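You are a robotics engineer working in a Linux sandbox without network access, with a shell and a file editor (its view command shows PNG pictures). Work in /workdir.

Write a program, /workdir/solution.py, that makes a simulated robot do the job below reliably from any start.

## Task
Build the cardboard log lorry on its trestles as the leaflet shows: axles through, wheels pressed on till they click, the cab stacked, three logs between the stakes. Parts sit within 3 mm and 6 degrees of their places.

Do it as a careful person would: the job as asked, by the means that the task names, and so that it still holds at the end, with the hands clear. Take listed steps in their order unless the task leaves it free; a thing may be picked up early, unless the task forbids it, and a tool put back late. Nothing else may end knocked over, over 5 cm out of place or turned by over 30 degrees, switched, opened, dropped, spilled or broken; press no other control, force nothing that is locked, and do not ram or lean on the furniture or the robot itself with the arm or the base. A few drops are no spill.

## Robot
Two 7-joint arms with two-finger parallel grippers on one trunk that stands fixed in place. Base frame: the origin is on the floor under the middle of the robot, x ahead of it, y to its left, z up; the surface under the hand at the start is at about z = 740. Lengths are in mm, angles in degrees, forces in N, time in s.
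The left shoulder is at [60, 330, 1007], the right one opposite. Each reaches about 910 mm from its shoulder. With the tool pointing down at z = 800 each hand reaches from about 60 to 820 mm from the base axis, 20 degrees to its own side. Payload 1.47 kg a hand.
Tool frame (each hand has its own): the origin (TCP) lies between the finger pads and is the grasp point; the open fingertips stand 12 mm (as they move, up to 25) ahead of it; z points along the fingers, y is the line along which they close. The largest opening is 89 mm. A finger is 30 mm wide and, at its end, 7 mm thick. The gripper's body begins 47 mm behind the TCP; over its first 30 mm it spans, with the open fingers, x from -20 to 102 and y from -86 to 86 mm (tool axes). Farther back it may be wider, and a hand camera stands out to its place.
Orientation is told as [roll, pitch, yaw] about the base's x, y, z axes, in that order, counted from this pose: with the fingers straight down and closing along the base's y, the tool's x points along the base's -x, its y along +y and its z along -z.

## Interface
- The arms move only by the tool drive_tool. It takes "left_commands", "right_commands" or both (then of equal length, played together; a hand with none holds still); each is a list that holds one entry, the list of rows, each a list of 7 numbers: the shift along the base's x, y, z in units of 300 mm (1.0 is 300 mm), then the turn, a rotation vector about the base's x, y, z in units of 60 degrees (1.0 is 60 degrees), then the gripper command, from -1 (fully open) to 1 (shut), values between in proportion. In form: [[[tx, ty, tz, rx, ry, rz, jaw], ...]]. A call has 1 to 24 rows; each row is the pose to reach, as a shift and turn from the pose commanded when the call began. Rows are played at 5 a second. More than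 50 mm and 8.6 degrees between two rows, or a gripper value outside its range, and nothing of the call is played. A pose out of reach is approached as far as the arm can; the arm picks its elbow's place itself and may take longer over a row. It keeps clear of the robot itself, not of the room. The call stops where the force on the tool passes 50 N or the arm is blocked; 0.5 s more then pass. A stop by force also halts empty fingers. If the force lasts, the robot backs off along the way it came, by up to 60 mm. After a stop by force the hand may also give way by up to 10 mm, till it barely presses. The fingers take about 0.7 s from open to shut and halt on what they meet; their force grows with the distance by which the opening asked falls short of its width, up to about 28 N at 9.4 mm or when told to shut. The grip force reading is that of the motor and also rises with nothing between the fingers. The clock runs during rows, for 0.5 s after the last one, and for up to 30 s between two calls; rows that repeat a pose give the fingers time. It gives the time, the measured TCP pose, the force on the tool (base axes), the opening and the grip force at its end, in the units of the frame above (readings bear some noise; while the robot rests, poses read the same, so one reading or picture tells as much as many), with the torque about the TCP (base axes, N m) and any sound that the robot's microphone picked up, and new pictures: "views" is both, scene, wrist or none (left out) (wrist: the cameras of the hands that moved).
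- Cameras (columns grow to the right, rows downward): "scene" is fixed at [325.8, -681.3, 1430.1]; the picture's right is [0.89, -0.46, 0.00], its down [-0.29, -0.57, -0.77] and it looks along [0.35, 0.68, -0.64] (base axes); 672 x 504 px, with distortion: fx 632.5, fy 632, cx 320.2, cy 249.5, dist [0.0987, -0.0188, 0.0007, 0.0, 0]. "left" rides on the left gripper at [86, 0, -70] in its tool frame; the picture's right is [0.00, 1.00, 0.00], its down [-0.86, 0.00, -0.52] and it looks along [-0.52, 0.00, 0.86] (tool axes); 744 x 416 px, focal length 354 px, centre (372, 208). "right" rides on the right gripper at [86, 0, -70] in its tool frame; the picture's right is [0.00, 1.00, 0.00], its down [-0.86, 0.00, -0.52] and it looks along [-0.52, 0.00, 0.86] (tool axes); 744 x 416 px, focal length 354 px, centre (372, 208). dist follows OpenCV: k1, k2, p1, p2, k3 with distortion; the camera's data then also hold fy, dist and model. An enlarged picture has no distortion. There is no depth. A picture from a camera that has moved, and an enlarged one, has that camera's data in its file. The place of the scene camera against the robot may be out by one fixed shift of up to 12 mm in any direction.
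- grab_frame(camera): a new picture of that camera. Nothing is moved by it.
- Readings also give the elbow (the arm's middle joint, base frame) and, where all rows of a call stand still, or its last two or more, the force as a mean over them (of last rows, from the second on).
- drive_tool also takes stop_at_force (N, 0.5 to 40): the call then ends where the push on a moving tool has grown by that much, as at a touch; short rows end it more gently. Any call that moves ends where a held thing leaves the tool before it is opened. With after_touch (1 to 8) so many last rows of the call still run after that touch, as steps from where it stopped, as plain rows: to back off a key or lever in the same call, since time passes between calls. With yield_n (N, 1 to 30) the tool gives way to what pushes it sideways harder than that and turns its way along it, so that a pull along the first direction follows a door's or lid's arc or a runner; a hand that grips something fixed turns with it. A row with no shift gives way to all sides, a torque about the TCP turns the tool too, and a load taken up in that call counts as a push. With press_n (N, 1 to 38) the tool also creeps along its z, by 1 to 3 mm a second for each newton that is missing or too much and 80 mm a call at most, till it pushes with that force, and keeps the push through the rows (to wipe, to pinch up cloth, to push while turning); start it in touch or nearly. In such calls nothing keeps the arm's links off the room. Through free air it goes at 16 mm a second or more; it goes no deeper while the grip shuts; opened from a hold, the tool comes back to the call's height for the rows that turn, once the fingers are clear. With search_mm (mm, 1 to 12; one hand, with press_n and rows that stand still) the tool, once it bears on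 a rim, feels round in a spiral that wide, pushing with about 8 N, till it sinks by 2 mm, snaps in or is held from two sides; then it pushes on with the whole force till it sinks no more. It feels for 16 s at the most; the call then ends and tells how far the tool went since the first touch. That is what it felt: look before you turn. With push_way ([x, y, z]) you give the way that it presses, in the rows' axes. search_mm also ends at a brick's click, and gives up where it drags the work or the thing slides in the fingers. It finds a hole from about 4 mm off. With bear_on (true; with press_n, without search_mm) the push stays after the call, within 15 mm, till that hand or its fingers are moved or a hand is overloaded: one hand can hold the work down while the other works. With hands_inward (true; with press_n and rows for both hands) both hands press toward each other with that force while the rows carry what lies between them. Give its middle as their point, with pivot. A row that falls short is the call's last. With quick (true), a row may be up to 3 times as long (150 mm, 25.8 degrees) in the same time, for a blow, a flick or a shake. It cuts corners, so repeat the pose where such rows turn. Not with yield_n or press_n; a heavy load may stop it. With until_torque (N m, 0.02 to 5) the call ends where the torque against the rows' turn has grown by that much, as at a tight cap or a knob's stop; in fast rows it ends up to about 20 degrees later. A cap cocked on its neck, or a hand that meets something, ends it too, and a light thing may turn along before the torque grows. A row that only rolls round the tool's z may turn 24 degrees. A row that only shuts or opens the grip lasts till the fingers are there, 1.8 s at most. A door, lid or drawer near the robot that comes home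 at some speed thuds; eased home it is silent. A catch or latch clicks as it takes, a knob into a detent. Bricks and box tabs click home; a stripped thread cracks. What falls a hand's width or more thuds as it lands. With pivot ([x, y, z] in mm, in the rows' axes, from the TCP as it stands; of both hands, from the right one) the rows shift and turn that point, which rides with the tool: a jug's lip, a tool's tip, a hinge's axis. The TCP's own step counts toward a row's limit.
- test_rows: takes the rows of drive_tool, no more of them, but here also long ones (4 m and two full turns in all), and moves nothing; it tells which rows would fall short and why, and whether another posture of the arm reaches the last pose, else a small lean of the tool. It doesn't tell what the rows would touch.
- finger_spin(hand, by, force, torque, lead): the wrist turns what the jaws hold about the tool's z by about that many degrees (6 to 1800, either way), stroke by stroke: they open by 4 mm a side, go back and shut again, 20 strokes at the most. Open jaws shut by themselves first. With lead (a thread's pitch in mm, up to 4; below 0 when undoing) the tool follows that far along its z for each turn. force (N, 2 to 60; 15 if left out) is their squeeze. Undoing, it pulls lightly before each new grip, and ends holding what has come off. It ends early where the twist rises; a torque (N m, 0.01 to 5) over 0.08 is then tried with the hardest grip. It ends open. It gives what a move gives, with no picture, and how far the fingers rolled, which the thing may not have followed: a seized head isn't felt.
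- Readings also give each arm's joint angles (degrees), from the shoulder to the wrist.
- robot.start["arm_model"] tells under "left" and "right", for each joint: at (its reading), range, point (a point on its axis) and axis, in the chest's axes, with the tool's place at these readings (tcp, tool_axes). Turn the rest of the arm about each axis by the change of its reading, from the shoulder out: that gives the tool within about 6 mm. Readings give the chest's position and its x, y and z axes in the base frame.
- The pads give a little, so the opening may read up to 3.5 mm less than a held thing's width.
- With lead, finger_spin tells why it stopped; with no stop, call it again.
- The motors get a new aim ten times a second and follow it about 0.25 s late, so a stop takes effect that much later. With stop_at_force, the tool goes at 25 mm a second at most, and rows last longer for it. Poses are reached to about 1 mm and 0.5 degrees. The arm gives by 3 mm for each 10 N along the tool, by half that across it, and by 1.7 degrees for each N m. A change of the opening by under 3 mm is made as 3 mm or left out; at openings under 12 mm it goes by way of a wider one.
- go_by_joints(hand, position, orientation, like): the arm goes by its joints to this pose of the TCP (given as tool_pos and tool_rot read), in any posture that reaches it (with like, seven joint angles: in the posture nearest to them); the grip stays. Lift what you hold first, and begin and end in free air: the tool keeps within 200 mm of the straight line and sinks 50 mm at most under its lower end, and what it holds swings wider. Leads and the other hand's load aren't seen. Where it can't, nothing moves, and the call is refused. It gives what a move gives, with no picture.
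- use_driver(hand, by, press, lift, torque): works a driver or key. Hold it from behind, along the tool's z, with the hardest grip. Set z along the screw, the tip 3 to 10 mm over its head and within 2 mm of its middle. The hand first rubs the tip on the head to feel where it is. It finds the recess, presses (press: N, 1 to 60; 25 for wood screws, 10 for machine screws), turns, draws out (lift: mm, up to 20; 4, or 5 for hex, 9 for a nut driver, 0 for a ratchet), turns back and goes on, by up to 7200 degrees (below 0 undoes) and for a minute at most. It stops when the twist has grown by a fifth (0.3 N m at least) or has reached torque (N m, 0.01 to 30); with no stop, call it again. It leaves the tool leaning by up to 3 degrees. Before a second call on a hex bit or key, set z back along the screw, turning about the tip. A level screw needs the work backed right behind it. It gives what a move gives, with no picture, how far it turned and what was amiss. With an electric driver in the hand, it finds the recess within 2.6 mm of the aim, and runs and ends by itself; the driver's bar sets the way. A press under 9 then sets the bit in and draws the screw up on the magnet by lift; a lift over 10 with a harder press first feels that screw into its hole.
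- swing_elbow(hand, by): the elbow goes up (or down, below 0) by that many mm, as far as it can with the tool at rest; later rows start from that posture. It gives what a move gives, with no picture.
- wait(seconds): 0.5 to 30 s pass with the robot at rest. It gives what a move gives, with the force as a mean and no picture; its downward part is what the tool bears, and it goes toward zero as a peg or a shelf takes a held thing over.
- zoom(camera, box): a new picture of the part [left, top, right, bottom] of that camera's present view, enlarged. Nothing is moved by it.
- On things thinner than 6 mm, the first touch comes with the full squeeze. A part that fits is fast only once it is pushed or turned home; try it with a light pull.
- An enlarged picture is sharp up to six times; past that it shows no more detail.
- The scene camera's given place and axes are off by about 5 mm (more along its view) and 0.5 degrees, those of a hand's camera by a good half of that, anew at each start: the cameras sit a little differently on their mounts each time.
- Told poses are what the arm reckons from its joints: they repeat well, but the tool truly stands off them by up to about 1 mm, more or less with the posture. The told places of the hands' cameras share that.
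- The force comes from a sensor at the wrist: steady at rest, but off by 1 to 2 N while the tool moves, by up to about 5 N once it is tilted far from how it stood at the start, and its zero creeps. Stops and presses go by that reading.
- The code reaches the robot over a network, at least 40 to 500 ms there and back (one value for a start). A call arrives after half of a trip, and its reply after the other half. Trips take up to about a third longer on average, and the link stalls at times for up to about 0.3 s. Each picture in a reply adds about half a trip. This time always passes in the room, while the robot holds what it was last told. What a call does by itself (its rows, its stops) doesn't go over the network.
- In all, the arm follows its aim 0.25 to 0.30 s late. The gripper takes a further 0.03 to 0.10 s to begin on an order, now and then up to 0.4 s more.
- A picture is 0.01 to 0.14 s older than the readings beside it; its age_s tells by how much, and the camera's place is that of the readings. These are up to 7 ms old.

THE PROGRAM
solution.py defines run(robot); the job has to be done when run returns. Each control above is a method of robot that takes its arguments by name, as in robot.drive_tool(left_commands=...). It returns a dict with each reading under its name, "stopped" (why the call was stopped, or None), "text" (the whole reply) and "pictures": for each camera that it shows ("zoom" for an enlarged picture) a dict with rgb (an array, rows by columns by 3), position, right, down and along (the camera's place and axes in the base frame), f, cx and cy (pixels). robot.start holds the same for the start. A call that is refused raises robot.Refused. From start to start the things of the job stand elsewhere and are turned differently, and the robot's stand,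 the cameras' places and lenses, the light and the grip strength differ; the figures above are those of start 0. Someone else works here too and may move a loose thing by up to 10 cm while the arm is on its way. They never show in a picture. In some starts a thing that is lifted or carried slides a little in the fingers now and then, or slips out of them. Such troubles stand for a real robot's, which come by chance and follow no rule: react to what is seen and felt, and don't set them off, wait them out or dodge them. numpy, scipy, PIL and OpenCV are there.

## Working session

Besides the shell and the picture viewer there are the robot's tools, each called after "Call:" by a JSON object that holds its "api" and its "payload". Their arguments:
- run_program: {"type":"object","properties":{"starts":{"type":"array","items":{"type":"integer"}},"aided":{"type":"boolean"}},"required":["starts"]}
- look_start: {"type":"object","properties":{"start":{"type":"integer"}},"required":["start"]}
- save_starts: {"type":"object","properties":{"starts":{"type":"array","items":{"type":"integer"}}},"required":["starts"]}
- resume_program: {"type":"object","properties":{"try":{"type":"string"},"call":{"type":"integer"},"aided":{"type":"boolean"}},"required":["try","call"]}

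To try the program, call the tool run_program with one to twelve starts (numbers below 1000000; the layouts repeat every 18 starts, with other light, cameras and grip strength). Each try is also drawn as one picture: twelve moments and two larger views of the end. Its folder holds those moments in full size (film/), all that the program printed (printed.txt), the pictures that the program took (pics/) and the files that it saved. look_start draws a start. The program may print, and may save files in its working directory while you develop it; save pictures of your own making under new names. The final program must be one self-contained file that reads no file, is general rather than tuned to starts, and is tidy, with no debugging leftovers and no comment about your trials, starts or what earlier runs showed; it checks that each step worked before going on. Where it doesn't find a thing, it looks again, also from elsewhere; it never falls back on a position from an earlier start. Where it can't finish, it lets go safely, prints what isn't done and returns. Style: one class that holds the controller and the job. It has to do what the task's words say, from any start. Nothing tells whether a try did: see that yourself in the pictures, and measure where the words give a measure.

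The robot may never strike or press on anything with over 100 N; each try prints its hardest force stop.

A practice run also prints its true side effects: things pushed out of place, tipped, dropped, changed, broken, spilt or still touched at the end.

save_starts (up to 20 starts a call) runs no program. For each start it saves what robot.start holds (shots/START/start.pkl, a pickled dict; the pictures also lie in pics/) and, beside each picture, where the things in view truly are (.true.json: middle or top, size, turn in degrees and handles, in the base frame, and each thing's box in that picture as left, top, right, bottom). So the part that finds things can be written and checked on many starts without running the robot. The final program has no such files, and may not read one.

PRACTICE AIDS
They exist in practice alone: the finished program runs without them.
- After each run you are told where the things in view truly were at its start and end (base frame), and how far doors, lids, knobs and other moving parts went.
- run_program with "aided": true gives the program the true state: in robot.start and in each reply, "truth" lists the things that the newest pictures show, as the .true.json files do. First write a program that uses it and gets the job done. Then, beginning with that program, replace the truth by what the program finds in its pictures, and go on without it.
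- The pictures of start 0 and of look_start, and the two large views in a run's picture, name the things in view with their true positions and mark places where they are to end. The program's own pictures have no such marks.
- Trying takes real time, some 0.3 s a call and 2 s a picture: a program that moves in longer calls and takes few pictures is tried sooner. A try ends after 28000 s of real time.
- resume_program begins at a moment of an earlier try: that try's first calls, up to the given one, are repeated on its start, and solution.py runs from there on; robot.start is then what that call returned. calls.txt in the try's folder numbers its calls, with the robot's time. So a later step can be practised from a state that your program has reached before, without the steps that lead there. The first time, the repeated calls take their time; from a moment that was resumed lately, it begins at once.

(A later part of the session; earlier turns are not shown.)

```bash
cd /workdir/dev; cat b_kit.py c_ctrl.py
```

```text
# ---------------------------------------------------------------------------------------------- the kit

def leaflet_steps():
    """The parts' seats in the leaflet's order, in the chassis' frame.

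    A part comes in from the side `way`, meets the lorry `mouth` mm before its seat, is past all rims `lead` mm
    farther on, and is let go the first of `shorts` before its seat that leaves the fingers room.
    """
    def seat(name, kind, place, way, mouth, shorts, turn=(0, 0, 0)):
        return SimpleNamespace(name=name, kind=kind, pose=pose(place, turn), way=way, mouth=mouth, shorts=shorts,
                               lead=5 + (AXLE_TIP - SHOULDER) * (kind == "axle"), part=None, done=False)

    ends = list(zip(("front", "rear"), BORE_X))
    seats = [seat(end + " axle", "axle", (x, WHEEL_Y, BORE_Z), Y, AXLE_TIP + DECK_HALF[1] - WHEEL_Y, (10, 14, 20))
             for end, x in ends]
    seats += [seat(end + " wheel", "wheel", (x, -WHEEL_Y, BORE_Z), -Y, AXLE_TIP - SHOULDER, (6, 8), 180 * Z)
              for end, x in ends]
    seats[2].axle, seats[3].axle = seats[:2]
    top = DECK_TOP
    for kind, (_, _, _, height) in BLOCKS.items():
        seats.append(seat(kind, kind, (DOWEL_X, 0, top), Z, DOWEL_TOP - top, (0.5, 2, 4)))
        top += height
    seats += [seat(f"stake {k + 1}", "stake", (x, y, DECK_TOP - SOCKET_DEPTH + RODS["stake"][1]), Z, SOCKET_DEPTH,
                   (1.5, 3), 90 * X) for k, (x, y) in enumerate(SOCKETS)]
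    stake_tops = DECK_TOP - SOCKET_DEPTH + 2 * RODS["stake"][1]
    for k, (y, rise) in enumerate(((-10.3, 10.0), (10.3, 10.0), (0.0, 27.1))):
        seats.append(seat(f"log {k + 1}", "log", (LOG_X, y, DECK_TOP + rise), Z, stake_tops + 10 - DECK_TOP - rise,
                          (0.5, 2, 4, 6, 9, 13), 90 * Z))
    return seats


def holder_boxes(kind, frame):
    """The chocks, cradle or stand that keeps a part as it is laid out."""
    ground = pose(frame[:3, 3] * [1, 1, 0], heading(level(kind, frame)[:3, 0]) * Z)
    upright = abs(frame[2, 1]) > 0.1
    if kind == "stake" and upright:
        return [box(ground, (-13, -13, 0), (13, 13, STAND_TOP))]
    if kind == "log" and not upright:
        return [box(ground, (-16, s * 30, 0), (16, s * 44, 14)) for s in (-1, 1)]
    if kind == "roof" and frame[2, 3] > 4:
        return [box(ground, (-20, -26, 0), (20, 26, 8))]
    if kind in ("wheel", "axle") and not upright:
        chocks, prop = box(ground, (-23, -13, 0), (23, 13, 6)), box(ground, (-11, -59, 0), (11, -48, 27))
        return [chocks, prop] if kind == "axle" else [chocks]
    return []


def level(kind, frame):
    """A round part's pose, rolled about its axis till its x is level."""
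    if kind in BLOCKS:
        return frame
    axis = frame[:3, 1]
    side = unit(np.cross(axis, Z if abs(axis[2]) < 0.95 else Y))
    out = frame.copy()
    out[:3, :3] = np.column_stack([side, axis, np.cross(side, axis)])
    return out


def symmetries(kind):
    """The turns that leave a part looking the same."""
    flips = [np.eye(4)] + [HALF_TURN] * (kind not in ("bonnet", "axle", "wheel"))
    return [flip @ pose(turn=roll * Y) for flip in flips for roll in ([0] if kind in BLOCKS else range(0, 360, 10))]


def grasps(kind):
    """The ways to hold a part: the tool's pose in the part's frame, the width held, and a cost.

    The costly ones serve for parts that lie awkwardly.
    """
    def hold(point, yaw, lean, width, across=0.0, cost=0.0):
        """The fingers' end edge passes through the point, `across` from its middle toward the camera."""
        tool = tool_at(point, yaw, -lean * (X if yaw % 180 else -Y))
        return tool @ pose((-across, 0, -fingertip(width))), width, cost

    if kind in BLOCKS:
        front, rear, half, height = BLOCKS[kind]
        middle, ways = np.array([(front + rear) / 2, 0, height]), []
        for lean, across, cost in ((0, 0, 0), (0, -8, 2), (0, 8, 2), (-20, 0, 5), (20, 0, 5),
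                                   (-45, 0, 30), (45, 0, 30)):
            for yaw in (0, 90, 180, 270):
                width = rear - front if yaw % 180 else 2 * half
                to_edge = (half - 8) * Y if yaw % 180 else (rear - front - 16) / 2 * X
                point = middle + int(lean / 45) * to_edge - min(8 if abs(lean) == 45 else 11, height - 2.5) * Z
                ways.append(hold(point, yaw, lean, width, across, cost))
        return ways
    if kind == "log":
        return [hold((0, y, -4), 90, lean, 20, 0, cost)
                for y, lean, cost in ((0, 0, 0), (12, 0, 8), (42, 0, 20), (42, 45, 25))]
    if kind == "stake":
        return ([hold(11 * Y, 90, 90, 6)] + [hold(12 * Y, yaw, lean, 6, 0, 2) for yaw in (90, 270) for lean in (70, 50)]
                + [hold((0, 17, -1.8), yaw, lean, 6, across, 12)
                   for yaw, across in ((90, -15), (270, 15)) for lean in (30, 45)]
                + [hold((0, y, -1.8), 90, 0, 6, 0, 20) for y in (0, 25)])
    tyre = [hold((0, y, z), 90, lean, 2 * TYRE, 15, cost)
            for y, z, lean, cost in ((-9, 7.5, 45, 0), (-7.5, 8, 60, 6), (-5, 6, 45, 9))]
    if kind == "wheel":
        return tyre + [hold(-4 * Z, yaw, 0, width, 0, 20) for yaw, width in ((90, 2 * TYRE), (0, 2 * WHEEL_HALF))]
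    return tyre + [hold((0, -34, -6), yaw, lean, 8, 0, 20) for yaw in (90, 270) for lean in (0, -45)]


def pusher(hub):
    """The shut tool with its fingers' rounded edge on the outer face of a wheel at that pose."""
    return hub @ tool_at((HUB_FACE - 1) * Y, 90, -35 * X) @ pose((-15, 0, -fingertip(0)))


def offset(kind, part, goal):
    """How far (mm, degrees) a part is from the goal."""
    if kind in BLOCKS:
        turn = min(norm(turn_of(inv(goal) @ part @ same)) for same in symmetries(kind))
    else:
        turn = min(angle(part[:3, :3] @ same[:3, 1], goal[:3, 1]) for same in symmetries(kind))
    return norm(part[:3, 3] - goal[:3, 3]), turn


class LorryBuilder:
    """The controller of both arms, and the job."""

    def __init__(self, robot):
        self.robot = robot
        self.reply = robot.start
        self.aim = {hand: self.told(hand) for hand in SIDE}           # commanded tool poses, base frame
        self.gap = dict.fromkeys(SIDE, WIDE_OPEN)                     # commanded openings
        self.load = dict.fromkeys(SIDE)                               # what each hand holds, and how
        self.mount, self.world = {}, {}                               # camera on the tool; mat in the base frame
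        self.balance = {}                                             # colour gains of the hands' cameras
        self.chassis, self.parts, self.holders = None, [], []
        self.handled = set()                                          # kinds that may have left their holders
        self.doubted, self.balked = [], np.zeros((0, 4, 4))           # places and tool poses where picks failed
        self.clicks, self.cracks = 0, 0                               # sounds heard so far
        self.seats = leaflet_steps()

    # ------------------------------------------------------------------------------------------ readings

    def told(self, hand):
        """The tool's pose in the base frame, as the arm tells it."""
        frame = pose(self.reply[hand + "_tool_pos"])
        frame[:3, :3] = Rotation.from_euler("xyz", self.reply[hand + "_tool_rot"], degrees=True).as_matrix()
        return frame @ DOWN

    def tool(self, hand):
        """The tool's pose on the mat, as that arm reckons it."""
        return inv(self.world[hand]) @ self.told(hand)

    def aimed(self, hand):
        return inv(self.world[hand]) @ self.aim[hand]

    def opening(self, hand):
        return self.reply[hand + "_grip_width"]

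    def force(self, hand):
        return np.array(self.reply[hand + "_contact_force"]) @ self.world[hand][:3, :3]

    def holds(self, hand):
        """Whether the fingers still bear on their load."""
        load = self.load[hand]
        return self.reply[hand + "_grasp_force"] > 0.4 * load.force and self.opening(hand) > load.opening - 2.5

    # ------------------------------------------------------------------------------------------ room

    def things(self, *without):
        """The boxes of the chassis and of all parts at rest."""
        known = [part for part in [self.chassis] + self.parts if part is not None and part.state != "held"]
        return [solid for part in known if all(part is not other for other in without)
                for solid in part_boxes(part.kind, part.pose)]

    def obstacles(self, *without):
        return self.things(*without) + self.holders + SURROUNDINGS

    def hand_and_load(self, hand, tool):
        load = self.load[hand]
        carried = part_boxes(load.part.kind, tool @ inv(load.grasp)) if load else []
        return hand_boxes(tool, max(self.opening(hand), self.gap[hand])) + carried

    def loose(self, *kinds):
        return [part for part in self.parts if part.state == "loose" and part.kind in kinds]

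    # ------------------------------------------------------------------------------------------ moving

    def wrist(self, hand, tool):
        """For a tool pose: the last joint's angle from its end stop, and how far the arm is stretched."""
        tool = self.world[hand] @ tool
        arm = apply(tool, -WRIST[0] * Z) - SHOULDERS[hand]
        along = arm @ tool[:3, 2]
        stretch = np.hypot(norm(arm - along * tool[:3, 2]) - WRIST[1], along)
        return SIDE[hand] * (yaw_and_lean(tool)[0] - heading(arm)) % 360, stretch

    def reaches(self, hand, tool):
        twist, stretch = self.wrist(hand, tool)
        return 15 < twist < 345 and 210 < stretch < 630 and angle(tool[:3, 2], -Z) < 66

    def drive(self, paths, **options):
        """Play a path of tool poses for each hand named. Tells whether the call ran to its end."""
        commands = {}
        for hand, path in paths.items():
            start, jaw = self.aim[hand], float(np.clip(1 - 2 * self.gap[hand] / WIDE_OPEN, -1, 1))
            rows = [self.world[hand] @ row for row in path]
            commands[hand + "_commands"] = [[[*map(float, (row[:3, 3] - start[:3, 3]) / 300),
                                              *map(float, turn_of(row @ inv(start)) / 60), jaw] for row in rows]]
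        self.reply = self.robot.drive_tool(**commands, **options)
        heard = str(self.reply.get("heard"))
        self.clicks += "snap" in heard or "click" in heard
        self.cracks += "crack" in heard
        if self.reply["stopped"]:
            self.aim = {hand: self.told(hand) for hand in SIDE}
        else:
            self.aim.update({hand: self.world[hand] @ path[-1] for hand, path in paths.items()})
        return not self.reply["stopped"]

    def path(self, hand, stops, pace=40.0):
        """Rows from the commanded pose through the stops; the wrist turns the way that its joint allows."""
        rows = [self.aimed(hand)]
        twist = self.wrist(hand, rows[0])[0]
        twist += 360 * np.round((self.reply[hand + "_joint angles"][6] + 180 - twist) / 360)
        for end in stops:
            start = rows[-1]
            (yaw, lean), (end_yaw, end_lean) = yaw_and_lean(start), yaw_and_lean(end)
            turn, way = (end_yaw - yaw + 180) % 360 - 180, (end - start)[:3, 3]
            if abs(turn) > 5 or norm(way[:2]) > 60:
                end_twist = self.wrist(hand, end)[0]
                turn += 360 * np.round((SIDE[hand] * (end_twist - twist) - turn) / 360)
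                twist = end_twist
            count = int(np.ceil(max(norm(way) / pace, np.hypot(turn, norm(end_lean - lean)) / 7.5, 1)))
            rows += [tool_at(start[:3, 3] + way * k, yaw + turn * k, lean + (end_lean - lean) * k)
                     for k in np.arange(1, count + 1) / count]
        return rows[1:]

    def move(self, hand, *stops, pace=40.0, **options):
        rows = self.path(hand, stops, pace)
        return all(self.drive({hand: rows[k:k + 24]}, **options) for k in range(0, len(rows), 24))

    def lag(self, hand):
        """How far the commanded place lies from the tool."""
        return (self.aimed(hand) - self.tool(hand))[:3, 3]

    def steer(self, hand, goal, **options):
        """Move to the goal, allowing for how far the arm stands off its aim."""
        return self.move(hand, moved(goal, self.lag(hand)), **options)

    def back_off(self, hand, *shifts, pace=12.0):
        """Move by these shifts, one after the other."""
        return self.move(hand, *(moved(self.aimed(hand), by) for by in np.cumsum(shifts, axis=0)), pace=pace)

    def grip(self, hand, opening):
        self.gap[hand] = opening
        self.drive({hand: [self.aimed(hand)]})

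    def route(self, hand, goal):
        """The stops of a clear way to the goal: straight, or else up, over and down."""
        start = self.aimed(hand)
        cloud, boxes = skin(self.hand_and_load(hand, np.eye(4))), self.obstacles()

        def clear(rows):
            return all(gaps(apply(row, cloud), boxes).min() > 14 for row in rows)

        if clear([start] + self.path(hand, [goal], 15)):
            return [goal]
        for height in np.arange(max(start[2, 3], goal[2, 3]), 330, 20):
            stops = [moved(end, (height - end[2, 3]) * Z) for end in (start, goal)]
            if clear([row for row in self.path(hand, stops, 15) if row[2, 3] > height - 0.1]):
                return stops + [goal]
        return [moved(end, (330 - end[2, 3]) * Z) for end in (start, goal)] + [goal]

    def travel(self, hand, goal, then=()):
        """Go through free air to the goal; the other hand makes way for that and for the poses `then`."""
        for attempt in range(3):
            if attempt == 2 and then:
                self.park(OTHER[hand])
                self.park(hand)
            stops = self.route(hand, goal)
            cloud = skin(self.hand_and_load(hand, np.eye(4)))
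            other = self.hand_and_load(OTHER[hand], self.tool(OTHER[hand]))
            if any(gaps(apply(row, cloud), other).min() < 25 for row in self.path(hand, stops) + list(then)):
                self.park(OTHER[hand])
            self.move(hand, *stops)
            if norm(self.lag(hand)) > 1.6 or norm(turn_of(self.aim[hand] @ inv(self.told(hand)))) > 1:
                self.aim[hand] = self.told(hand)
            if self.load[hand] and not self.holds(hand):
                return False
            miss = inv(goal) @ self.tool(hand)
            if norm(miss[:3, 3]) < 3 and norm(turn_of(miss)) < 2:
                return True
        return False

    def winding(self, hand):
        """How far the upper arm is rolled from having the elbow on top; much of it brings joints to their stops."""
        return abs(self.reply[hand + "_joint angles"][2])

    def park(self, hand):
        """Put the hand out of the way, with its elbow on top."""
        self.move(hand, *self.route(hand, tool_at((-90, SIDE[hand] * 310, 200), SIDE[hand] * 80)))
        if self.winding(hand) > 20 and self.tool(hand)[2, 3] > 190:
            joints = self.reply[hand + "_joint angles"]
            with suppress(self.robot.Refused):
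                self.reply = self.robot.go_by_joints(hand=hand, position=(self.told(hand)[:3, 3] + 20 * Z).tolist(),
                                                     orientation=self.reply[hand + "_tool_rot"],
                                                     like=[0, 0, 0, joints[3], 0, 80, joints[6]])
        self.aim[hand] = self.told(hand)

    # ------------------------------------------------------------------------------------------ looking

    @staticmethod
    def told_camera(picture):
        frame = pose(picture["position"])
        frame[:3, :3] = Rotation.from_matrix(np.array([picture[k] for k in ("right", "down", "along")]).T).as_matrix()
        return frame

    @staticmethod
    def view_of(picture, balance, camera, blockers=()):
        return SimpleNamespace(rgb=picture["rgb"] * balance, pose=camera, f=picture["f"], range=np.inf, colours=None,
                               centre=np.array([picture["cx"], picture["cy"]]), blockers=list(blockers))

    def blockers(self, hand):
        """The boxes of both hands that may hide things from this hand's camera."""
        return (finger_boxes(self.tool(hand), self.opening(hand), 1.0)
                + hand_boxes(self.tool(OTHER[hand]), self.opening(OTHER[hand]), 1.0))

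    def look(self, hand, doubt=1.5):
        """A picture from the hand, located on the grid; this also corrects where the arm reckons the mat."""
        picture = self.robot.grab_frame(camera=hand)["pictures"][hand]
        if hand not in self.balance:
            self.balance[hand] = balance_of(picture)
        view = self.view_of(picture, self.balance[hand], self.tool(hand) @ self.mount[hand],
                            self.blockers(hand) + self.things())
        view.hand, view.colours = hand, colours_of(view.rgb)
        if locate(view, doubt):
            self.world[hand] = self.told(hand) @ self.mount[hand] @ inv(view.pose)
        view.blockers = self.blockers(hand)
        return view

    def zoom(self, view, points, margin):
        """An enlarged picture of those points, from where the view was taken."""
        points = points[in_picture(view, points)]
        if len(points) == 0:
            return view
        pixels, depth = project(view, points)
        size = np.array(view.rgb.shape[1::-1], float)
        low, high = pixels.min(axis=0), pixels.max(axis=0)
        share = max(((high - low + 2 * margin * view.f / depth.mean()) / size).max(), 1 / 6)
        if share > 0.7:
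            return view
        half = size / 2 * share
        middle = np.clip((low + high) / 2, half, size - half)
        reply = self.robot.zoom(camera=view.hand, box=[float(v) for v in (*(middle - half), *(middle + half))])
        return self.view_of(reply["pictures"]["zoom"], self.balance[view.hand], view.pose, view.blockers)

    def close_ups(self, views, part, margin=6.0):
        """Enlarged pictures of the part; the cameras must still be where the views were taken."""
        others = self.things(part)
        return [self.zoom(view, visible_outline(view, part.kind, part.pose, others)[0], margin) for view in views]

    def find_mat(self):
        """Place the mat roughly from the first pictures; with too little of it in them, look from higher up."""
        guess = pose((560, 0, TABLE_TOP + MAT_THICKNESS))
        self.world = dict.fromkeys(SIDE, guess)
        pictures = list(self.robot.start["pictures"].values())
        for hand in SIDE:
            self.mount[hand] = inv(self.told(hand)) @ self.told_camera(self.robot.start["pictures"][hand])
        for attempt in range(3):
            views = [self.view_of(each, balance_of(each), inv(guess) @ self.told_camera(each)) for each in pictures]
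            place, score = mat_place(views, 240, np.arange(-45, 45.1, 1.5))
            if score > 0.6:
                self.world = dict.fromkeys(SIDE, guess @ place)
                return
            for hand in SIDE:
                self.move(hand, tool_at((-200 + 80 * attempt, SIDE[hand] * 250, 400), SIDE[hand] * 15))
                pictures.append(self.robot.grab_frame(camera=hand)["pictures"][hand])
        raise RuntimeError("the mat was not found")

    def round_about(self, hand, centre, yaws):
        """Tool poses from which the camera looks at the place from several sides, drawn in to the arm's reach."""
        inward = unit((apply(inv(self.world[hand]), SHOULDERS[hand]) - [*centre[:2], 0]) * [1, 1, 0])
        for yaw in yaws:
            ideal = tool_at((*centre[:2], 185), SIDE[hand] * yaw) @ pose(95 * X)
            tools = [moved(ideal, k * inward, np.cross(inward, Z) * max(k, 0) / 8)
                     for k in (0, 15, -20, 30, -40, 45, 60, 90, -80)]
            yield from [tool for tool in tools if self.reaches(hand, tool)][:1]

    def calibrate(self, hand):
        """Look over the hand's half of the mat, and find from that how its camera truly sits on it."""
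        told_mount, samples, views = self.mount[hand], [], []
        for tool, doubt in zip(self.round_about(hand, (-10, SIDE[hand] * 190), (15, 65, 160, 255)), (8, 4, 3, 3)):
            self.travel(hand, tool)
            views.append(self.look(hand, doubt))
            samples.append((self.told(hand), views[-1].pose))
            world = self.world[hand]

            def misfit(x):
                mat, mount = moved(world, x[:3], x[3:6]), moved(told_mount, x[6:9], x[9:])
                errors = [inv(told) @ mat @ camera @ inv(mount) for told, camera in samples]
                return np.concatenate([np.r_[error[:3, 3] / 0.4, turn_of(error) / 0.08] for error in errors]
                                      + [x[6:9] / 4, x[9:] / 0.4, [(mat[2, 3] - TABLE_TOP - MAT_THICKNESS) / 0.8]])

            x = least_squares(misfit, np.zeros(12)).x
            self.mount[hand] = moved(told_mount, x[6:9], x[9:])
            self.world[hand] = self.told(hand) @ self.mount[hand] @ inv(views[-1].pose)
        self.mount[hand] = moved(self.mount[hand], -jaw_middle(views, self.mount[hand], self.opening(hand)) * Y)
        self.world[hand] = self.told(hand) @ self.mount[hand] @ inv(views[-1].pose)
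        return views

    # ------------------------------------------------------------------------------------------ finding parts

    def take_stock(self, views):
        """Forget the loose parts that are no longer where they were, and find those that are missing."""
        if self.missing("chassis"):
            for frame in find(views, "chassis", 1, []):
                self.chassis = SimpleNamespace(kind="chassis", pose=frame, state="fitted")
        for part in self.loose(*KIT):
            (score,), points = likeness(views, part.kind, part.pose, np.zeros((1, 3)), 1.5, self.things(part))
            if points > 120 and score < 0.4:
                self.forget(part)
        for kind in filter(self.missing, KIT):
            supports = self.things() + self.holders if kind in self.handled else []
            for frame in find(views, kind, self.missing(kind), self.things(), supports, self.doubted):
                if kind == "wheel" and frame[1, 1] > frame[2, 1]:      # the face toward the chassis is the inner one
                    frame = frame @ HALF_TURN
                self.parts.append(SimpleNamespace(kind=kind, pose=frame, home=frame, state="loose"))
                if kind not in self.handled:
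                    self.holders += holder_boxes(kind, frame)

    def missing(self, kind):
        if kind == "chassis":
            return self.chassis is None
        return KIT[kind] - sum(part.kind == kind for part in self.parts)

    def forget(self, part):
        self.parts = [other for other in self.parts if other is not part]

    def look_round(self, hand, centre):
        """Views of a place from four sides."""
        self.gap[hand], views = WIDE_OPEN, []
        self.park(OTHER[hand])
        for tool in self.round_about(hand, centre, (35, 110, 185, 260)):
            self.travel(hand, tool)
            views.append(self.look(hand))
        return views

    def search(self, kind, near):
        """Look for a missing part: round the place given, then over both halves of the mat and its middle."""
        side = np.sign(near[1]) or 1.0
        for centre in (np.clip(near[:2], (-60, -250), (40, 250)), (-10, side * 200), (-10, -side * 200), (0, 0)):
            self.take_stock(self.look_round("left" if centre[1] > 0 else "right", centre))
            if not self.missing(kind):
                return

    def survey(self):
        """Find the mat, calibrate both cameras on it, and find the chassis and the parts."""
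        self.find_mat()
        views = []
        if self.winding("left") > 20:
            self.park("left")
        for hand in SIDE:
            self.park(OTHER[hand])
            views += self.calibrate(hand)
        self.take_stock(views)
        if self.missing("chassis"):
            self.search("chassis", np.zeros(3))
        if self.missing("chassis"):
            raise RuntimeError("the chassis was not found")

    def refit(self, views, part, spread):
        """Fit a part at rest to the views. Tells whether it is there."""
        found, share, count = fit(views, part.kind, part.pose, spread, others=self.things(part),
                                  reaches=(3, 2, 1.2, 0.7, 0.5))
        if share < 0.5 or count < 15:
            return False
        part.pose = found
        return True

    def refit_chassis(self, views):
        """Follow the chassis, which can slide on its trestles, with all that sits on it. Tells whether it was seen."""
        before, best = self.chassis.pose, (None, 0.5)
        others = [solid for part in self.parts for solid in part_boxes(part.kind, part.pose)]
        for across in (0, -5, 5, -10, 10):
            guess = pose(before[:3, 3] * [1, 1, 0] + across * Y, heading(before[:3, 0]) * Z)
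            found, share, count = fit(views, "chassis", guess, (1, 2, 0.2, 0.15, 0.15, 1), others=others,
                                      reaches=(4, 3, 2, 1.2, 0.7, 0.5))
            if share > best[1] and count > 40:
                best = (found, share)
            if best[1] > 0.72:
                break
        if best[0] is None:
            return False
        for part in [self.chassis] + self.parts:
            if part.state == "fitted":
                part.pose = best[0] @ inv(before) @ part.pose
        return True

    def vantage(self, hand, kind, frame, poses, near, marks, vain):
        """A tool pose like `near` from which this hand sees the marks and a part that the other hand holds.

        It is clear of the other hand at all of its `poses`, and unlike those that were tried in `vain`.
        """
        holder, target = OTHER[hand], apply(frame, centre_of(kind))
        taken = [hand_boxes(tool, self.opening(holder)) for tool in poses]
        cloud, things, obstacles = skin(hand_boxes(np.eye(4), WIDE_OPEN)), self.things(), self.obstacles()
        across = np.eye(3) - np.outer(frame[:3, 1], frame[:3, 1]) * (kind in ("axle", *RODS))
        first = unit(across @ (apply(poses[0], self.mount[holder][:3, 3]) - target))
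        best = (-np.inf, None)
        for yaw, slope, distance in lattice(np.arange(0, 360, 10), (28, 40, 52), (250, 330)):
            ahead = apply(pose(turn=yaw * Z), X)
            eye = target + distance * (np.sin(np.radians(slope)) * Z - np.cos(np.radians(slope)) * ahead)
            tool = tool_at(eye, yaw, (52 - slope) * np.cross(ahead, Z)) @ pose(-self.mount[hand][:3, 3])
            if (SIDE[hand] * (eye - target)[1] < 50 or not self.reaches(hand, tool) or hidden(marks, eye, things).any()
                    or any(norm((tool - other)[:3, 3]) < 90 for other in vain)):
                continue
            points = apply(frame, outline(kind, apply(inv(frame), eye))[:, :3])
            in_sight = np.sum(~hidden(points, eye, taken[0] + things))
            parallax = norm(np.cross(first, unit(across @ (eye - target))))
            score = (np.log(1 + in_sight * parallax) - distance / 1000 - norm((tool - near)[:3, 3]) / 1500
                     - abs(self.wrist(hand, tool)[0] - self.wrist(hand, near)[0]) / 400)
            if score > best[0]:
                points = apply(tool, cloud)
                if gaps(points, sum(taken, [])).min() > 45 and gaps(points, obstacles).min() > 25:
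                    best = (score, tool)
        return best[1]

    def measure(self, hand):
        """Find with both cameras how the load sits in the fingers. Returns the views if that succeeds."""
        load = self.load[hand]
        part, views = load.part, [self.look(each) for each in SIDE]
        tool = self.tool(hand)
        part.pose = tool @ inv(load.grasp)
        squash = max(1 - self.opening(hand) / load.width, 0) * (part.kind in ("wheel", "axle"))
        close_ups = self.close_ups(views, part, 12)
        found, share, count = fit_held(close_ups, part.kind, part.pose, tool, self.things(), squash)
        if share < (0.5 if part.kind == "wheel" else 0.68) or count < 35:
            return None
        part.pose, load.grasp, load.sighted = found, inv(found) @ tool, True
        return views if self.refit_chassis(views) else None
```

```bash
cd /workdir/dev; cat x_roll.py; cat nl.sh; cat mk.py; cat ev.sh; cat lo.py; cat gr.py; cat ed.py
```

```text
_i2 = LorryBuilder.install
def _install2(self, seat):
    if seat.name == 'log 3':
        log('= insert True')
        self.secure('left', self.seats[-2])
    return _i2(self, seat)
LorryBuilder.install = _install2
#!/bin/bash
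awk '/nudge_log log 2/{f=1} /INSTALL log 3/{f=0} f' /workdir/runs/$1*/log.txt | grep -av ">R\|chassis\|check" | sed 's/  */ /g; s/ j [-0-9 ]*//; s/ y-*1[78][09] l[0-9]*//; s/ w 0.0 g.*//; s/^\[[ 0-9.]*\]//; s/ r \[[^]]*\]//' | cut -c1-130
import sys, base64, pickle, glob
# usage: mk.py [final] [stop=name] [state=path] [extra=file]
o = dict(a.split('=', 1) if '=' in a else (a, 1) for a in sys.argv[1:])
src = ''.join(open('/workdir/dev/' + f).read() for f in ('a_geom.py', 'b_kit.py', 'c_ctrl.py', 'd_job.py'))
if 'final' not in o:
    state = b''
    if 'state' in o:
        state = open(o['state'], 'rb').read()
        print('resume at call', pickle.loads(state)[0])
    src += '\n_STOP = %r\n_STATE = %r\n' % (o.get('stop', '').replace('_', ' '), base64.b64encode(state)) + open('/workdir/dev/dbg.py').read()
    if 'drop' in o: src += '\n_DROP = %r\n_RANGE = %s\n' % (o['drop'].split(','), o.get('range', '0.05, 0.6')) + open('/workdir/dev/x_drop.py').read()
    if 'extra' in o: src += open(o['extra']).read()
open('/workdir/solution.py', 'w').write(src)
compile(src, 'solution.py', 'exec')
print(len(src.split('\n')), 'lines')
#!/bin/bash
# ev.sh RUN: the unusual events of a run
for d in /workdir/runs/$1*; do echo "== $(basename $d)"; grep -a "INSTALL\|= press_wheel False\|= check False\|look_round [lr]\|= insert False\|= slide_in False\|= sits_firm False\|take_off\|give_up [lr]\|REFUSED\|= pick False\|search [a-z]* \[\|thud\|put_back\|set_aside [bw]\|Traceback\|blocked\|passed\|= lay_down False" $d/log.txt | sed 's/^\[ *\([0-9]*\) *[0-9.]*\]/\1/; s/ cpu [0-9.]*//; s/  */ /g; s/>.*\(heard: [a-z]*\).*/\1/; s/>.*\(stopped.*\)/\1/; s/==== INSTALL/#/' | cut -c1-60 | awk '/#/{h=$0; next} {if(h!="") {printf "\n%s: ", h; h=""}; printf "%s | ", $0}' | cut -c1-${W:-700}; echo; done
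import re, glob, sys
for d in sorted(sum((glob.glob('/workdir/runs/%s*' % a) for a in sys.argv[1:]), [])):
    s = open(d + '/log.txt', errors='ignore').read(); out = []
    for k in (1, 2, 3):
        b = [x for x in s.split('==== INSTALL ') if x.startswith('log %d' % k)]
        if not b: continue
        b = b[0].split('END cpu')[0]
        held = re.findall(r'held log at \[ *([-\d.]+) +([-\d.]+) +([-\d.]+) *\]', b); lean = re.findall(r'let_go (\w)\w+ fitted\n.*? y(-?\d+) l(\d+)', b)
        off = re.findall(r'offset log \[ *([-\d.]+) +([-\d.]+) +([-\d.]+) *\]', b)
        if held and lean and off: out.append('%s y%s l%s rel(%.1f %.1f) -> dy %s dz %s' % (*lean[-1], float(held[-1][1]), float(held[-1][2]) - 44.8, off[-1][0], off[-1][2]))
    if out: print(d[-2:], ' | '.join(out))
import re, glob, sys, collections
for d in sorted(glob.glob('/workdir/runs/0*')):
    if d.split('/')[-1] < sys.argv[1]: continue
    try: L = open(d + '/log.txt', errors='ignore').read().split('\n')
    except Exception: continue
    out = collections.defaultdict(list); kind = None
    for l in L:
        m = re.search(r'\] +pick (\w+)\[.* w(\d+) ', l)
        if m: kind, w, n = m.group(1), m.group(2), 0; continue
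        m = re.search(r' w ([\d.]+) g ([\d.]+)', l)
        if kind and m and float(m.group(2)) > 2:
            n += 1
            if n == 2: out[kind].append(m.group(1) + '/' + '%.0f' % float(m.group(2))); kind = None
        if '= pick' in l: kind = None
    print(d.split('/')[-1], *[k + ' ' + ' '.join(out[k][:3]) for k in sys.argv[2:] if out[k]], sep=' | ')
import re
def sub(f, a, b, n=1):
    s = open(f).read(); assert s.count(a) >= 1, (f, a); open(f, 'w').write(s.replace(a, b) if n == 0 else s.replace(a, b, n))
def method(f, name, new):
    s = open(f).read()
    m = re.search(r'    def %s\(.*?(?=\n    def |\n    @|\n    # ---|\n\ndef |\Z)' % name, s, re.S); assert m, name
    open(f, 'w').write(s[:m.start()] + new.strip('\n') + '\n' + s[m.end():])
def function(f, name, new):
    s = open(f).read()
    m = re.search(r'(?m)^def %s\(.*?(?=\n\n\n|\Z)' % name, s, re.S); assert m, name
    open(f, 'w').write(s[:m.start()] + new.strip('\n') + ('\n' if m.end() == len(s) else '') + s[m.end():])
```

```bash
cd /workdir/dev; cat x_roll2.py; echo ------; grep -n -A32 "def nudge_log\|def roll_log" e29.py e30.py e31.py e32.py | cut -c1-170 | head -120; sed -n 1,75p a_geom.py
```

```text
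def _see(self, hand, seat, tag):
    v = self.look(hand)
    z = self.zoom(v, apply(self.seat_pose(seat), [(-32, -50, 0), (15, -50, 0), (0, -5, 14), (0, -55, 0)]), 4)
    cv2.imwrite('roll_%s.jpg' % tag, z.rgb.clip(0, 255).astype(np.uint8)[..., ::-1])
    log('SEE', tag, self.tool(hand)[:3, 3], self.force(hand))
def _install2(self, seat):
    if seat.name != 'log 3': return
    seat, hand, side = self.seats[-2], 'left', 1
    log('nudge_log log 2')
    goal, out = self.seat_pose(seat), side * self.chassis.pose[:3, 1]
    flank = goal[:3, 3] + RODS["log"][0] * unit(Z - out)
    tool = tool_at(flank, heading(-self.chassis.pose[:3, 0]), 35 * np.cross(Z, out)) @ pose((0, 7 * side, -fingertip(0)))
    groove, self.gap[hand] = moved(tool, -4.8 * out), 0
    self.travel(hand, moved(groove, 40 * Z), [groove])
    for h in (7, -0.5): self.steer(hand, moved(groove, h * Z), pace=4, stop_at_force=TOUCH)
    _see(self, hand, seat, 'a')
    for k in 'bc':
        self.move(hand, moved(self.aimed(hand), 3.2 * out), pace=1)
        _see(self, hand, seat, k)
    self.back_off(hand, 6 * Z - out, pace=2)
    _see(self, hand, seat, 'd')
    self.back_off(hand, 35 * Z)
    raise RuntimeError('x')
LorryBuilder.install = _install2
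------
e29.py:3:    def roll_log(self, hand, seat):
e29.py-4-        """Roll a log that lies on the deck beside its place there, under the shut fingers. Tells whether it had to."""
e29.py-5-        goal, place, radius = self.seat_pose(seat), seat.part.pose[:3, 3], RODS["log"][0]
e29.py-6-        aside, away = apply(inv(goal), place)[0], goal[:3, 1] * np.sign(goal[0, 1])
e29.py-7-        tool = tool_at(place + radius * Z, heading(-away), 20 * np.cross(away, Z)) @ pose((15, 0, -fingertip(0)))
e29.py-8-        if abs(aside) < 1 or place[2] > DECK_TOP + radius + 2 or not self.reaches(hand, tool):
e29.py-9-            return False
e29.py-10-        self.gap[hand] = 0
e29.py-11-        if not self.travel(hand, moved(tool, 35 * Z), [tool]):
e29.py-12-            return False
e29.py-13-        if self.steer(hand, moved(tool, 4 * Z), pace=5, stop_at_force=TOUCH):
e29.py-14-            rest = self.force(hand)
e29.py-15-            for height in np.arange(0, -3.1, -0.6):
e29.py-16-                self.steer(hand, moved(tool, height * Z), pace=2, stop_at_force=TOUCH)
e29.py-17-                if (self.force(hand) - rest)[2] > 0.8:                 # a log's top goes twice as far as its middle
e29.py-18-                    self.move(hand, moved(self.aimed(hand), -2 * aside * goal[:3, 0]), pace=0.8)
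e29.py-19-                    break
e29.py-20-        self.back_off(hand, 4 * Z, 35 * Z)
e29.py-21-        return True
e29.py-22-''')
--
e30.py:3:    def nudge_log(self, seat):
e30.py-4-        """Push a log that has rolled toward the deck's middle back out, with the edge of the shut fingers.
e30.py-5-
e30.py-6-        Tells whether that was done.
e30.py-7-        """
e30.py-8-        side, goal = np.sign(seat.pose[1, 3]), self.seat_pose(seat)[:3, 3]
e30.py-9-        hand, out = self.hand_at(seat.pose), side * self.chassis.pose[:3, 1]
e30.py-10-        astray, flank = seat.part.pose[:3, 3] - goal, goal + RODS["log"][0] * unit(Z - out)
e30.py-11-        tool = tool_at(flank, heading(-self.chassis.pose[:3, 0]), 35 * np.cross(Z, out))
e30.py-12-        tool = tool @ pose((0, 7 * side, -fingertip(0)))
e30.py-13-        if astray @ out > -1 or astray[2] > 2 or not self.reaches(hand, tool):
e30.py-14-            return False
e30.py-15-        groove, self.gap[hand] = moved(tool, (astray @ out - 2.2) * out), 0
e30.py-16-        if not self.travel(hand, moved(groove, 40 * Z), [groove]):
e30.py-17-            return False
e30.py-18-        if all(self.steer(hand, moved(groove, height * Z), pace=4, stop_at_force=TOUCH) for height in (7, 0)):
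e30.py-19-            self.steer(hand, moved(tool, 0.7 * out), pace=1, stop_at_force=TOUCH)
e30.py-20-        self.back_off(hand, 5 * Z - out, 35 * Z)
e30.py-21-        return True
e30.py-22-''')
e30.py-23-sub('d_job.py', "self.roll_log(hand, seat)", "self.nudge_log(seat)")
e30.py-24-sub('d_job.py', "Push or roll the part home if it needs that.", "Push the part home if it needs that.")
e30.py-25-sub('dbg.py', "roll_log", "nudge_log")
e30.py-26-open('x_roll.py', 'w').write('''
e30.py-27-_leaflet = leaflet_steps
e30.py-28-_sec = LorryBuilder.secure
e30.py-29-_ins = LorryBuilder.insert
e30.py-30-def _insert(self, hand, seat):
e30.py-31-    if seat.name == 'log 2': seat.pose[1, 3] = 9.3
e30.py-32-    out = _ins(self, hand, seat)
e30.py-33-    if seat.name == 'log 2': seat.pose[1, 3] = 10.3
e30.py-34-    return out
e30.py-35-LorryBuilder.insert = _insert
--
e31.py:3:    def nudge_log(self, seat):
e31.py-4-        """If a log has rolled toward the deck's middle, push it back out with the edge of the shut fingers."""
e31.py-5-        side, goal = np.sign(seat.pose[1, 3]), self.seat_pose(seat)[:3, 3]
e31.py-6-        hand, out = self.hand_at(seat.pose), side * self.chassis.pose[:3, 1]
e31.py-7-        astray, flank = seat.part.pose[:3, 3] - goal, goal + RODS["log"][0] * unit(Z - out)
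e31.py-8-        tool = tool_at(flank, heading(-self.chassis.pose[:3, 0]), 35 * np.cross(Z, out))
e31.py-9-        tool = tool @ pose((0, 7 * side, -fingertip(0)))
e31.py-10-        if astray @ out > -1 or astray[2] > 2 or not self.reaches(hand, tool):
e31.py-11-            return
e31.py-12-        groove, self.gap[hand] = moved(tool, (astray @ out - 2.2) * out), 0
e31.py-13-        if self.travel(hand, moved(groove, 40 * Z), [groove]):
e31.py-14-            if all(self.steer(hand, moved(groove, height * Z), pace=4, stop_at_force=TOUCH) for height in (7, 0)):
e31.py-15-                self.steer(hand, moved(tool, 0.7 * out), pace=1, stop_at_force=TOUCH)
e31.py-16-                seat.part.pose[:3, 3] -= (astray @ out) * out
e31.py-17-            self.back_off(hand, 5 * Z - out, 35 * Z)
e31.py-18-''')
e31.py-19-method('d_job.py', 'check', '''
e31.py-20-    def glance(self, seat):
e31.py-21-        """Like `in_place`, from where the hands are."""
e31.py-22-        views = [self.look(each) for each in SIDE]
e31.py-23-        self.refit_chassis(views)
e31.py-24-        return self.in_place(seat, self.close_ups(views, seat.part))
e31.py-25-
e31.py-26-    def check(self, hand, seat):
e31.py-27-        """Look whether the seat's part sits in its place; in doubt look again from all round, and along its way in."""
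e31.py-28-        if self.glance(seat):
e31.py-29-            return True
e31.py-30-        views = self.look_round(hand, self.seat_pose(seat)[:3, 3])
e31.py-31-        if not self.refit_chassis(views):
e31.py-32-            raise RuntimeError("the chassis no longer sits on its trestles")
e31.py-33-        goal = self.seat_pose(seat)
e31.py-34-        shifts = np.vstack([np.arange(0, seat.mouth + 1)[:, None] * self.way_of(seat), (seat.part.pose - goal)[:3, 3]])
e31.py-35-        scores = likeness(views, seat.kind, goal, shifts, 1.5, self.things(seat.part))[0] - 0.005 * norm(shifts)
--
e32.py:3:    def nudge_log(self, seat):
e32.py-4-        """While a log lies too near the deck's middle, push it toward its stakes with the edge of the shut fingers."""
e32.py-5-        part, side, hand = seat.part, np.sign(seat.pose[1, 3]), self.hand_at(seat.pose)
e32.py-6-        for beyond in (1.4, 2.4):
e32.py-7-            views = [self.look(each) for each in SIDE]
e32.py-8-            self.refit_chassis(views)
e32.py-9-            goal, out = self.seat_pose(seat), side * self.chassis.pose[:3, 1]
e32.py-10-            part.pose = moved(goal, -out)
e32.py-11-            seen = self.refit(self.close_ups(views, part), part, (2, 2, 0.15, 1, 0.2, 1))
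e32.py-12-            short = (goal - part.pose)[:3, 3] @ out
e32.py-13-            flank = goal[:3, 3] + RODS["log"][0] * unit(Z - out)
e32.py-14-            tool = tool_at(flank, heading(-self.chassis.pose[:3, 0]), 35 * np.cross(Z, out))
e32.py-15-            tool = tool @ pose((0, 7 * side, -fingertip(0)))
e32.py-16-            if not seen or short < 1.1 or not self.reaches(hand, tool):
e32.py-17-                return
e32.py-18-            groove, self.gap[hand] = moved(tool, -(short + 2) * out), 0
e32.py-19-            if not self.travel(hand, moved(groove, 40 * Z), [groove]):
e32.py-20-                return
e32.py-21-            if all(self.steer(hand, moved(groove, height * Z), pace=4, stop_at_force=TOUCH) for height in (7, -0.5)):
e32.py-22-                self.move(hand, moved(self.aimed(hand), (short + 2 + beyond) * out), pace=1, stop_at_force=TOUCH)
e32.py-23-            self.back_off(hand, 5 * Z - out, 35 * Z)
e32.py-24-''')
e32.py-25-s = open('d_job.py').read()
e32.py-26-a = s.index('    def glance(self, seat):'); b = s.index('    def check(self, hand, seat):')
e32.py-27-open('d_job.py', 'w').write(s[:a] + s[b:])
e32.py-28-sub('d_job.py', '''        if self.glance(seat):
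e32.py-29-            return True
e32.py-30-''', '''        views = [self.look(each) for each in SIDE]
e32.py-31-        self.refit_chassis(views)
e32.py-32-        if self.in_place(seat, self.close_ups(views, seat.part)):
e32.py-33-            return True
"""Build the cardboard log lorry on its trestles.

All places are in the frame of the cutting mat: origin in the middle of its top, x along its short
side (away from the robot), z up. Every hand picture is located on the mat's printed grid, and parts
are located by fitting their outlines to the pictures. Poses are 4 x 4 matrices; mm, degrees, N.
"""
from contextlib import suppress
from types import SimpleNamespace

import cv2
import numpy as np
from scipy.ndimage import gaussian_filter1d, maximum_filter
from scipy.optimize import least_squares
from scipy.spatial.transform import Rotation

X, Y, Z = np.eye(3)
DOWN = np.diag([-1.0, 1.0, -1.0, 1.0])
HALF_TURN = np.diag([-1.0, -1.0, 1.0, 1.0])
SIDE = {"left": 1, "right": -1}
OTHER = {"left": "right", "right": "left"}

SHOULDERS = {"left": np.array([60.0, 330.0, 1007.0]), "right": np.array([60.0, -330.0, 1007.0])}
WRIST = (247.0, 76.0)          # the wrist's centre: behind the TCP, and beside the tool's axis
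GIVE = 0.3                     # the least by which an arm gives way, mm per N
WIDE_OPEN = 89.0
TOUCH, FIRM = 4.0, 8.0         # forces at which careful moves stop
HARDEST_PRESS = 38.0
AWKWARD = 70.0                 # the cost of a plan beyond which other ways are looked for
HOVER = 12.0                   # how far before the lorry a part is sighted in
# Where a part that meets a rim is tried next: distance from the first aim, and direction.
PECKS = ([(0, 0)] + [(1.2, turn) for turn in (0, 180, 90, 270)]
         + [(2.1, turn) for turn in (45, 225, 135, 315, 0, 180, 90, 270)])

TABLE_TOP, MAT_THICKNESS, MAT_HALF, GRID = 740.0, 8.0, np.array([150.0, 350.0]), 20.0
STAND_TOP = 12.5

# The chassis' origin lies at mat level under its middle, with x toward the lorry's rear.
DECK_TOP, DECK_HALF = 44.8, (100.0, 30.0)
BORE_X, BORE_Z = (-62.0, 62.0), 23.75
DOWEL_X, DOWEL_Y, DOWEL_TOP = -52.0, 14.0, 95.8
SOCKETS, SOCKET_DEPTH = [(4.0, 23.8), (72.0, 23.8), (4.0, -23.8), (72.0, -23.8)], 12.0
LOG_X = 38.0
# Wheels and axles have their origin in the wheel's middle and their outer face toward +y.
TYRE, WHEEL_HALF, HUB, HUB_FACE, WHEEL_Y = 21.9, 8.7, 11.0, 9.05, 39.6
SHOULDER, AXLE_TIP, AXLE_SAG = 70.2, 87.0, 0.95          # its own wheel tips an axle in the bore by that angle
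# Cab blocks have their origin on the underside between the holes: front, rear, half width, height.
BLOCKS = {"bonnet": (-46.0, 22.0, 28.0, 22.4), "window": (-20.0, 20.0, 26.0, 20.2), "roof": (-22.0, 22.0, 28.0, 9.0)}
# Stakes and logs have their origin in the middle and lie along y: radius, half length.
RODS = {"stake": (3.0, 25.0), "log": (10.0, 55.0)}
KIT = {"bonnet": 1, "roof": 1, "window": 1, "log": 3, "axle": 2, "wheel": 2, "stake": 4}
# By how much the fingers are told to close under a part's width; card gives, and cracks in a hard grip.
SQUEEZE = {"bonnet": 5.0, "window": 5.0, "roof": 5.0, "log": 3.5, "stake": 10.0, "wheel": 8.0, "axle": 8.0}

# The mat's hue in white light, and the kit's colours in a picture that is balanced on the mat.
MAT_HUE = np.array([0.49, 1.0, 1.09], np.float32)
TEAL, SHADE, BLUE, RED, WOOD, BROWN, WHITE, BLACK, YELLOW = range(9)
PALETTE = np.array([(60, 135, 140), (28, 60, 66), (54, 91, 110), (190, 65, 60), (180, 168, 116), (135, 112, 76),
                    (216, 240, 226), (38, 43, 46), (130, 130, 40)], np.float32)
MAIN_COLOUR = {"chassis": WOOD, "bonnet": RED, "window": WOOD, "roof": WHITE, "log": BROWN, "stake": WOOD,
               "wheel": BLACK, "axle": BLACK}
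# What an outline looks like: a change of colour, the rim of a dark hole, a thin light line.
EDGE, HOLE, LINE = range(3)


# ---------------------------------------------------------------------------------------------- poses

def pose(place=(0, 0, 0), turn=(0, 0, 0)):
    """The pose with that origin and rotation vector."""
    out = np.eye(4)
    out[:3, :3] = cv2.Rodrigues(np.radians(np.array(turn, float)))[0]
    out[:3, 3] = place
    return out


def inv(frame):
```

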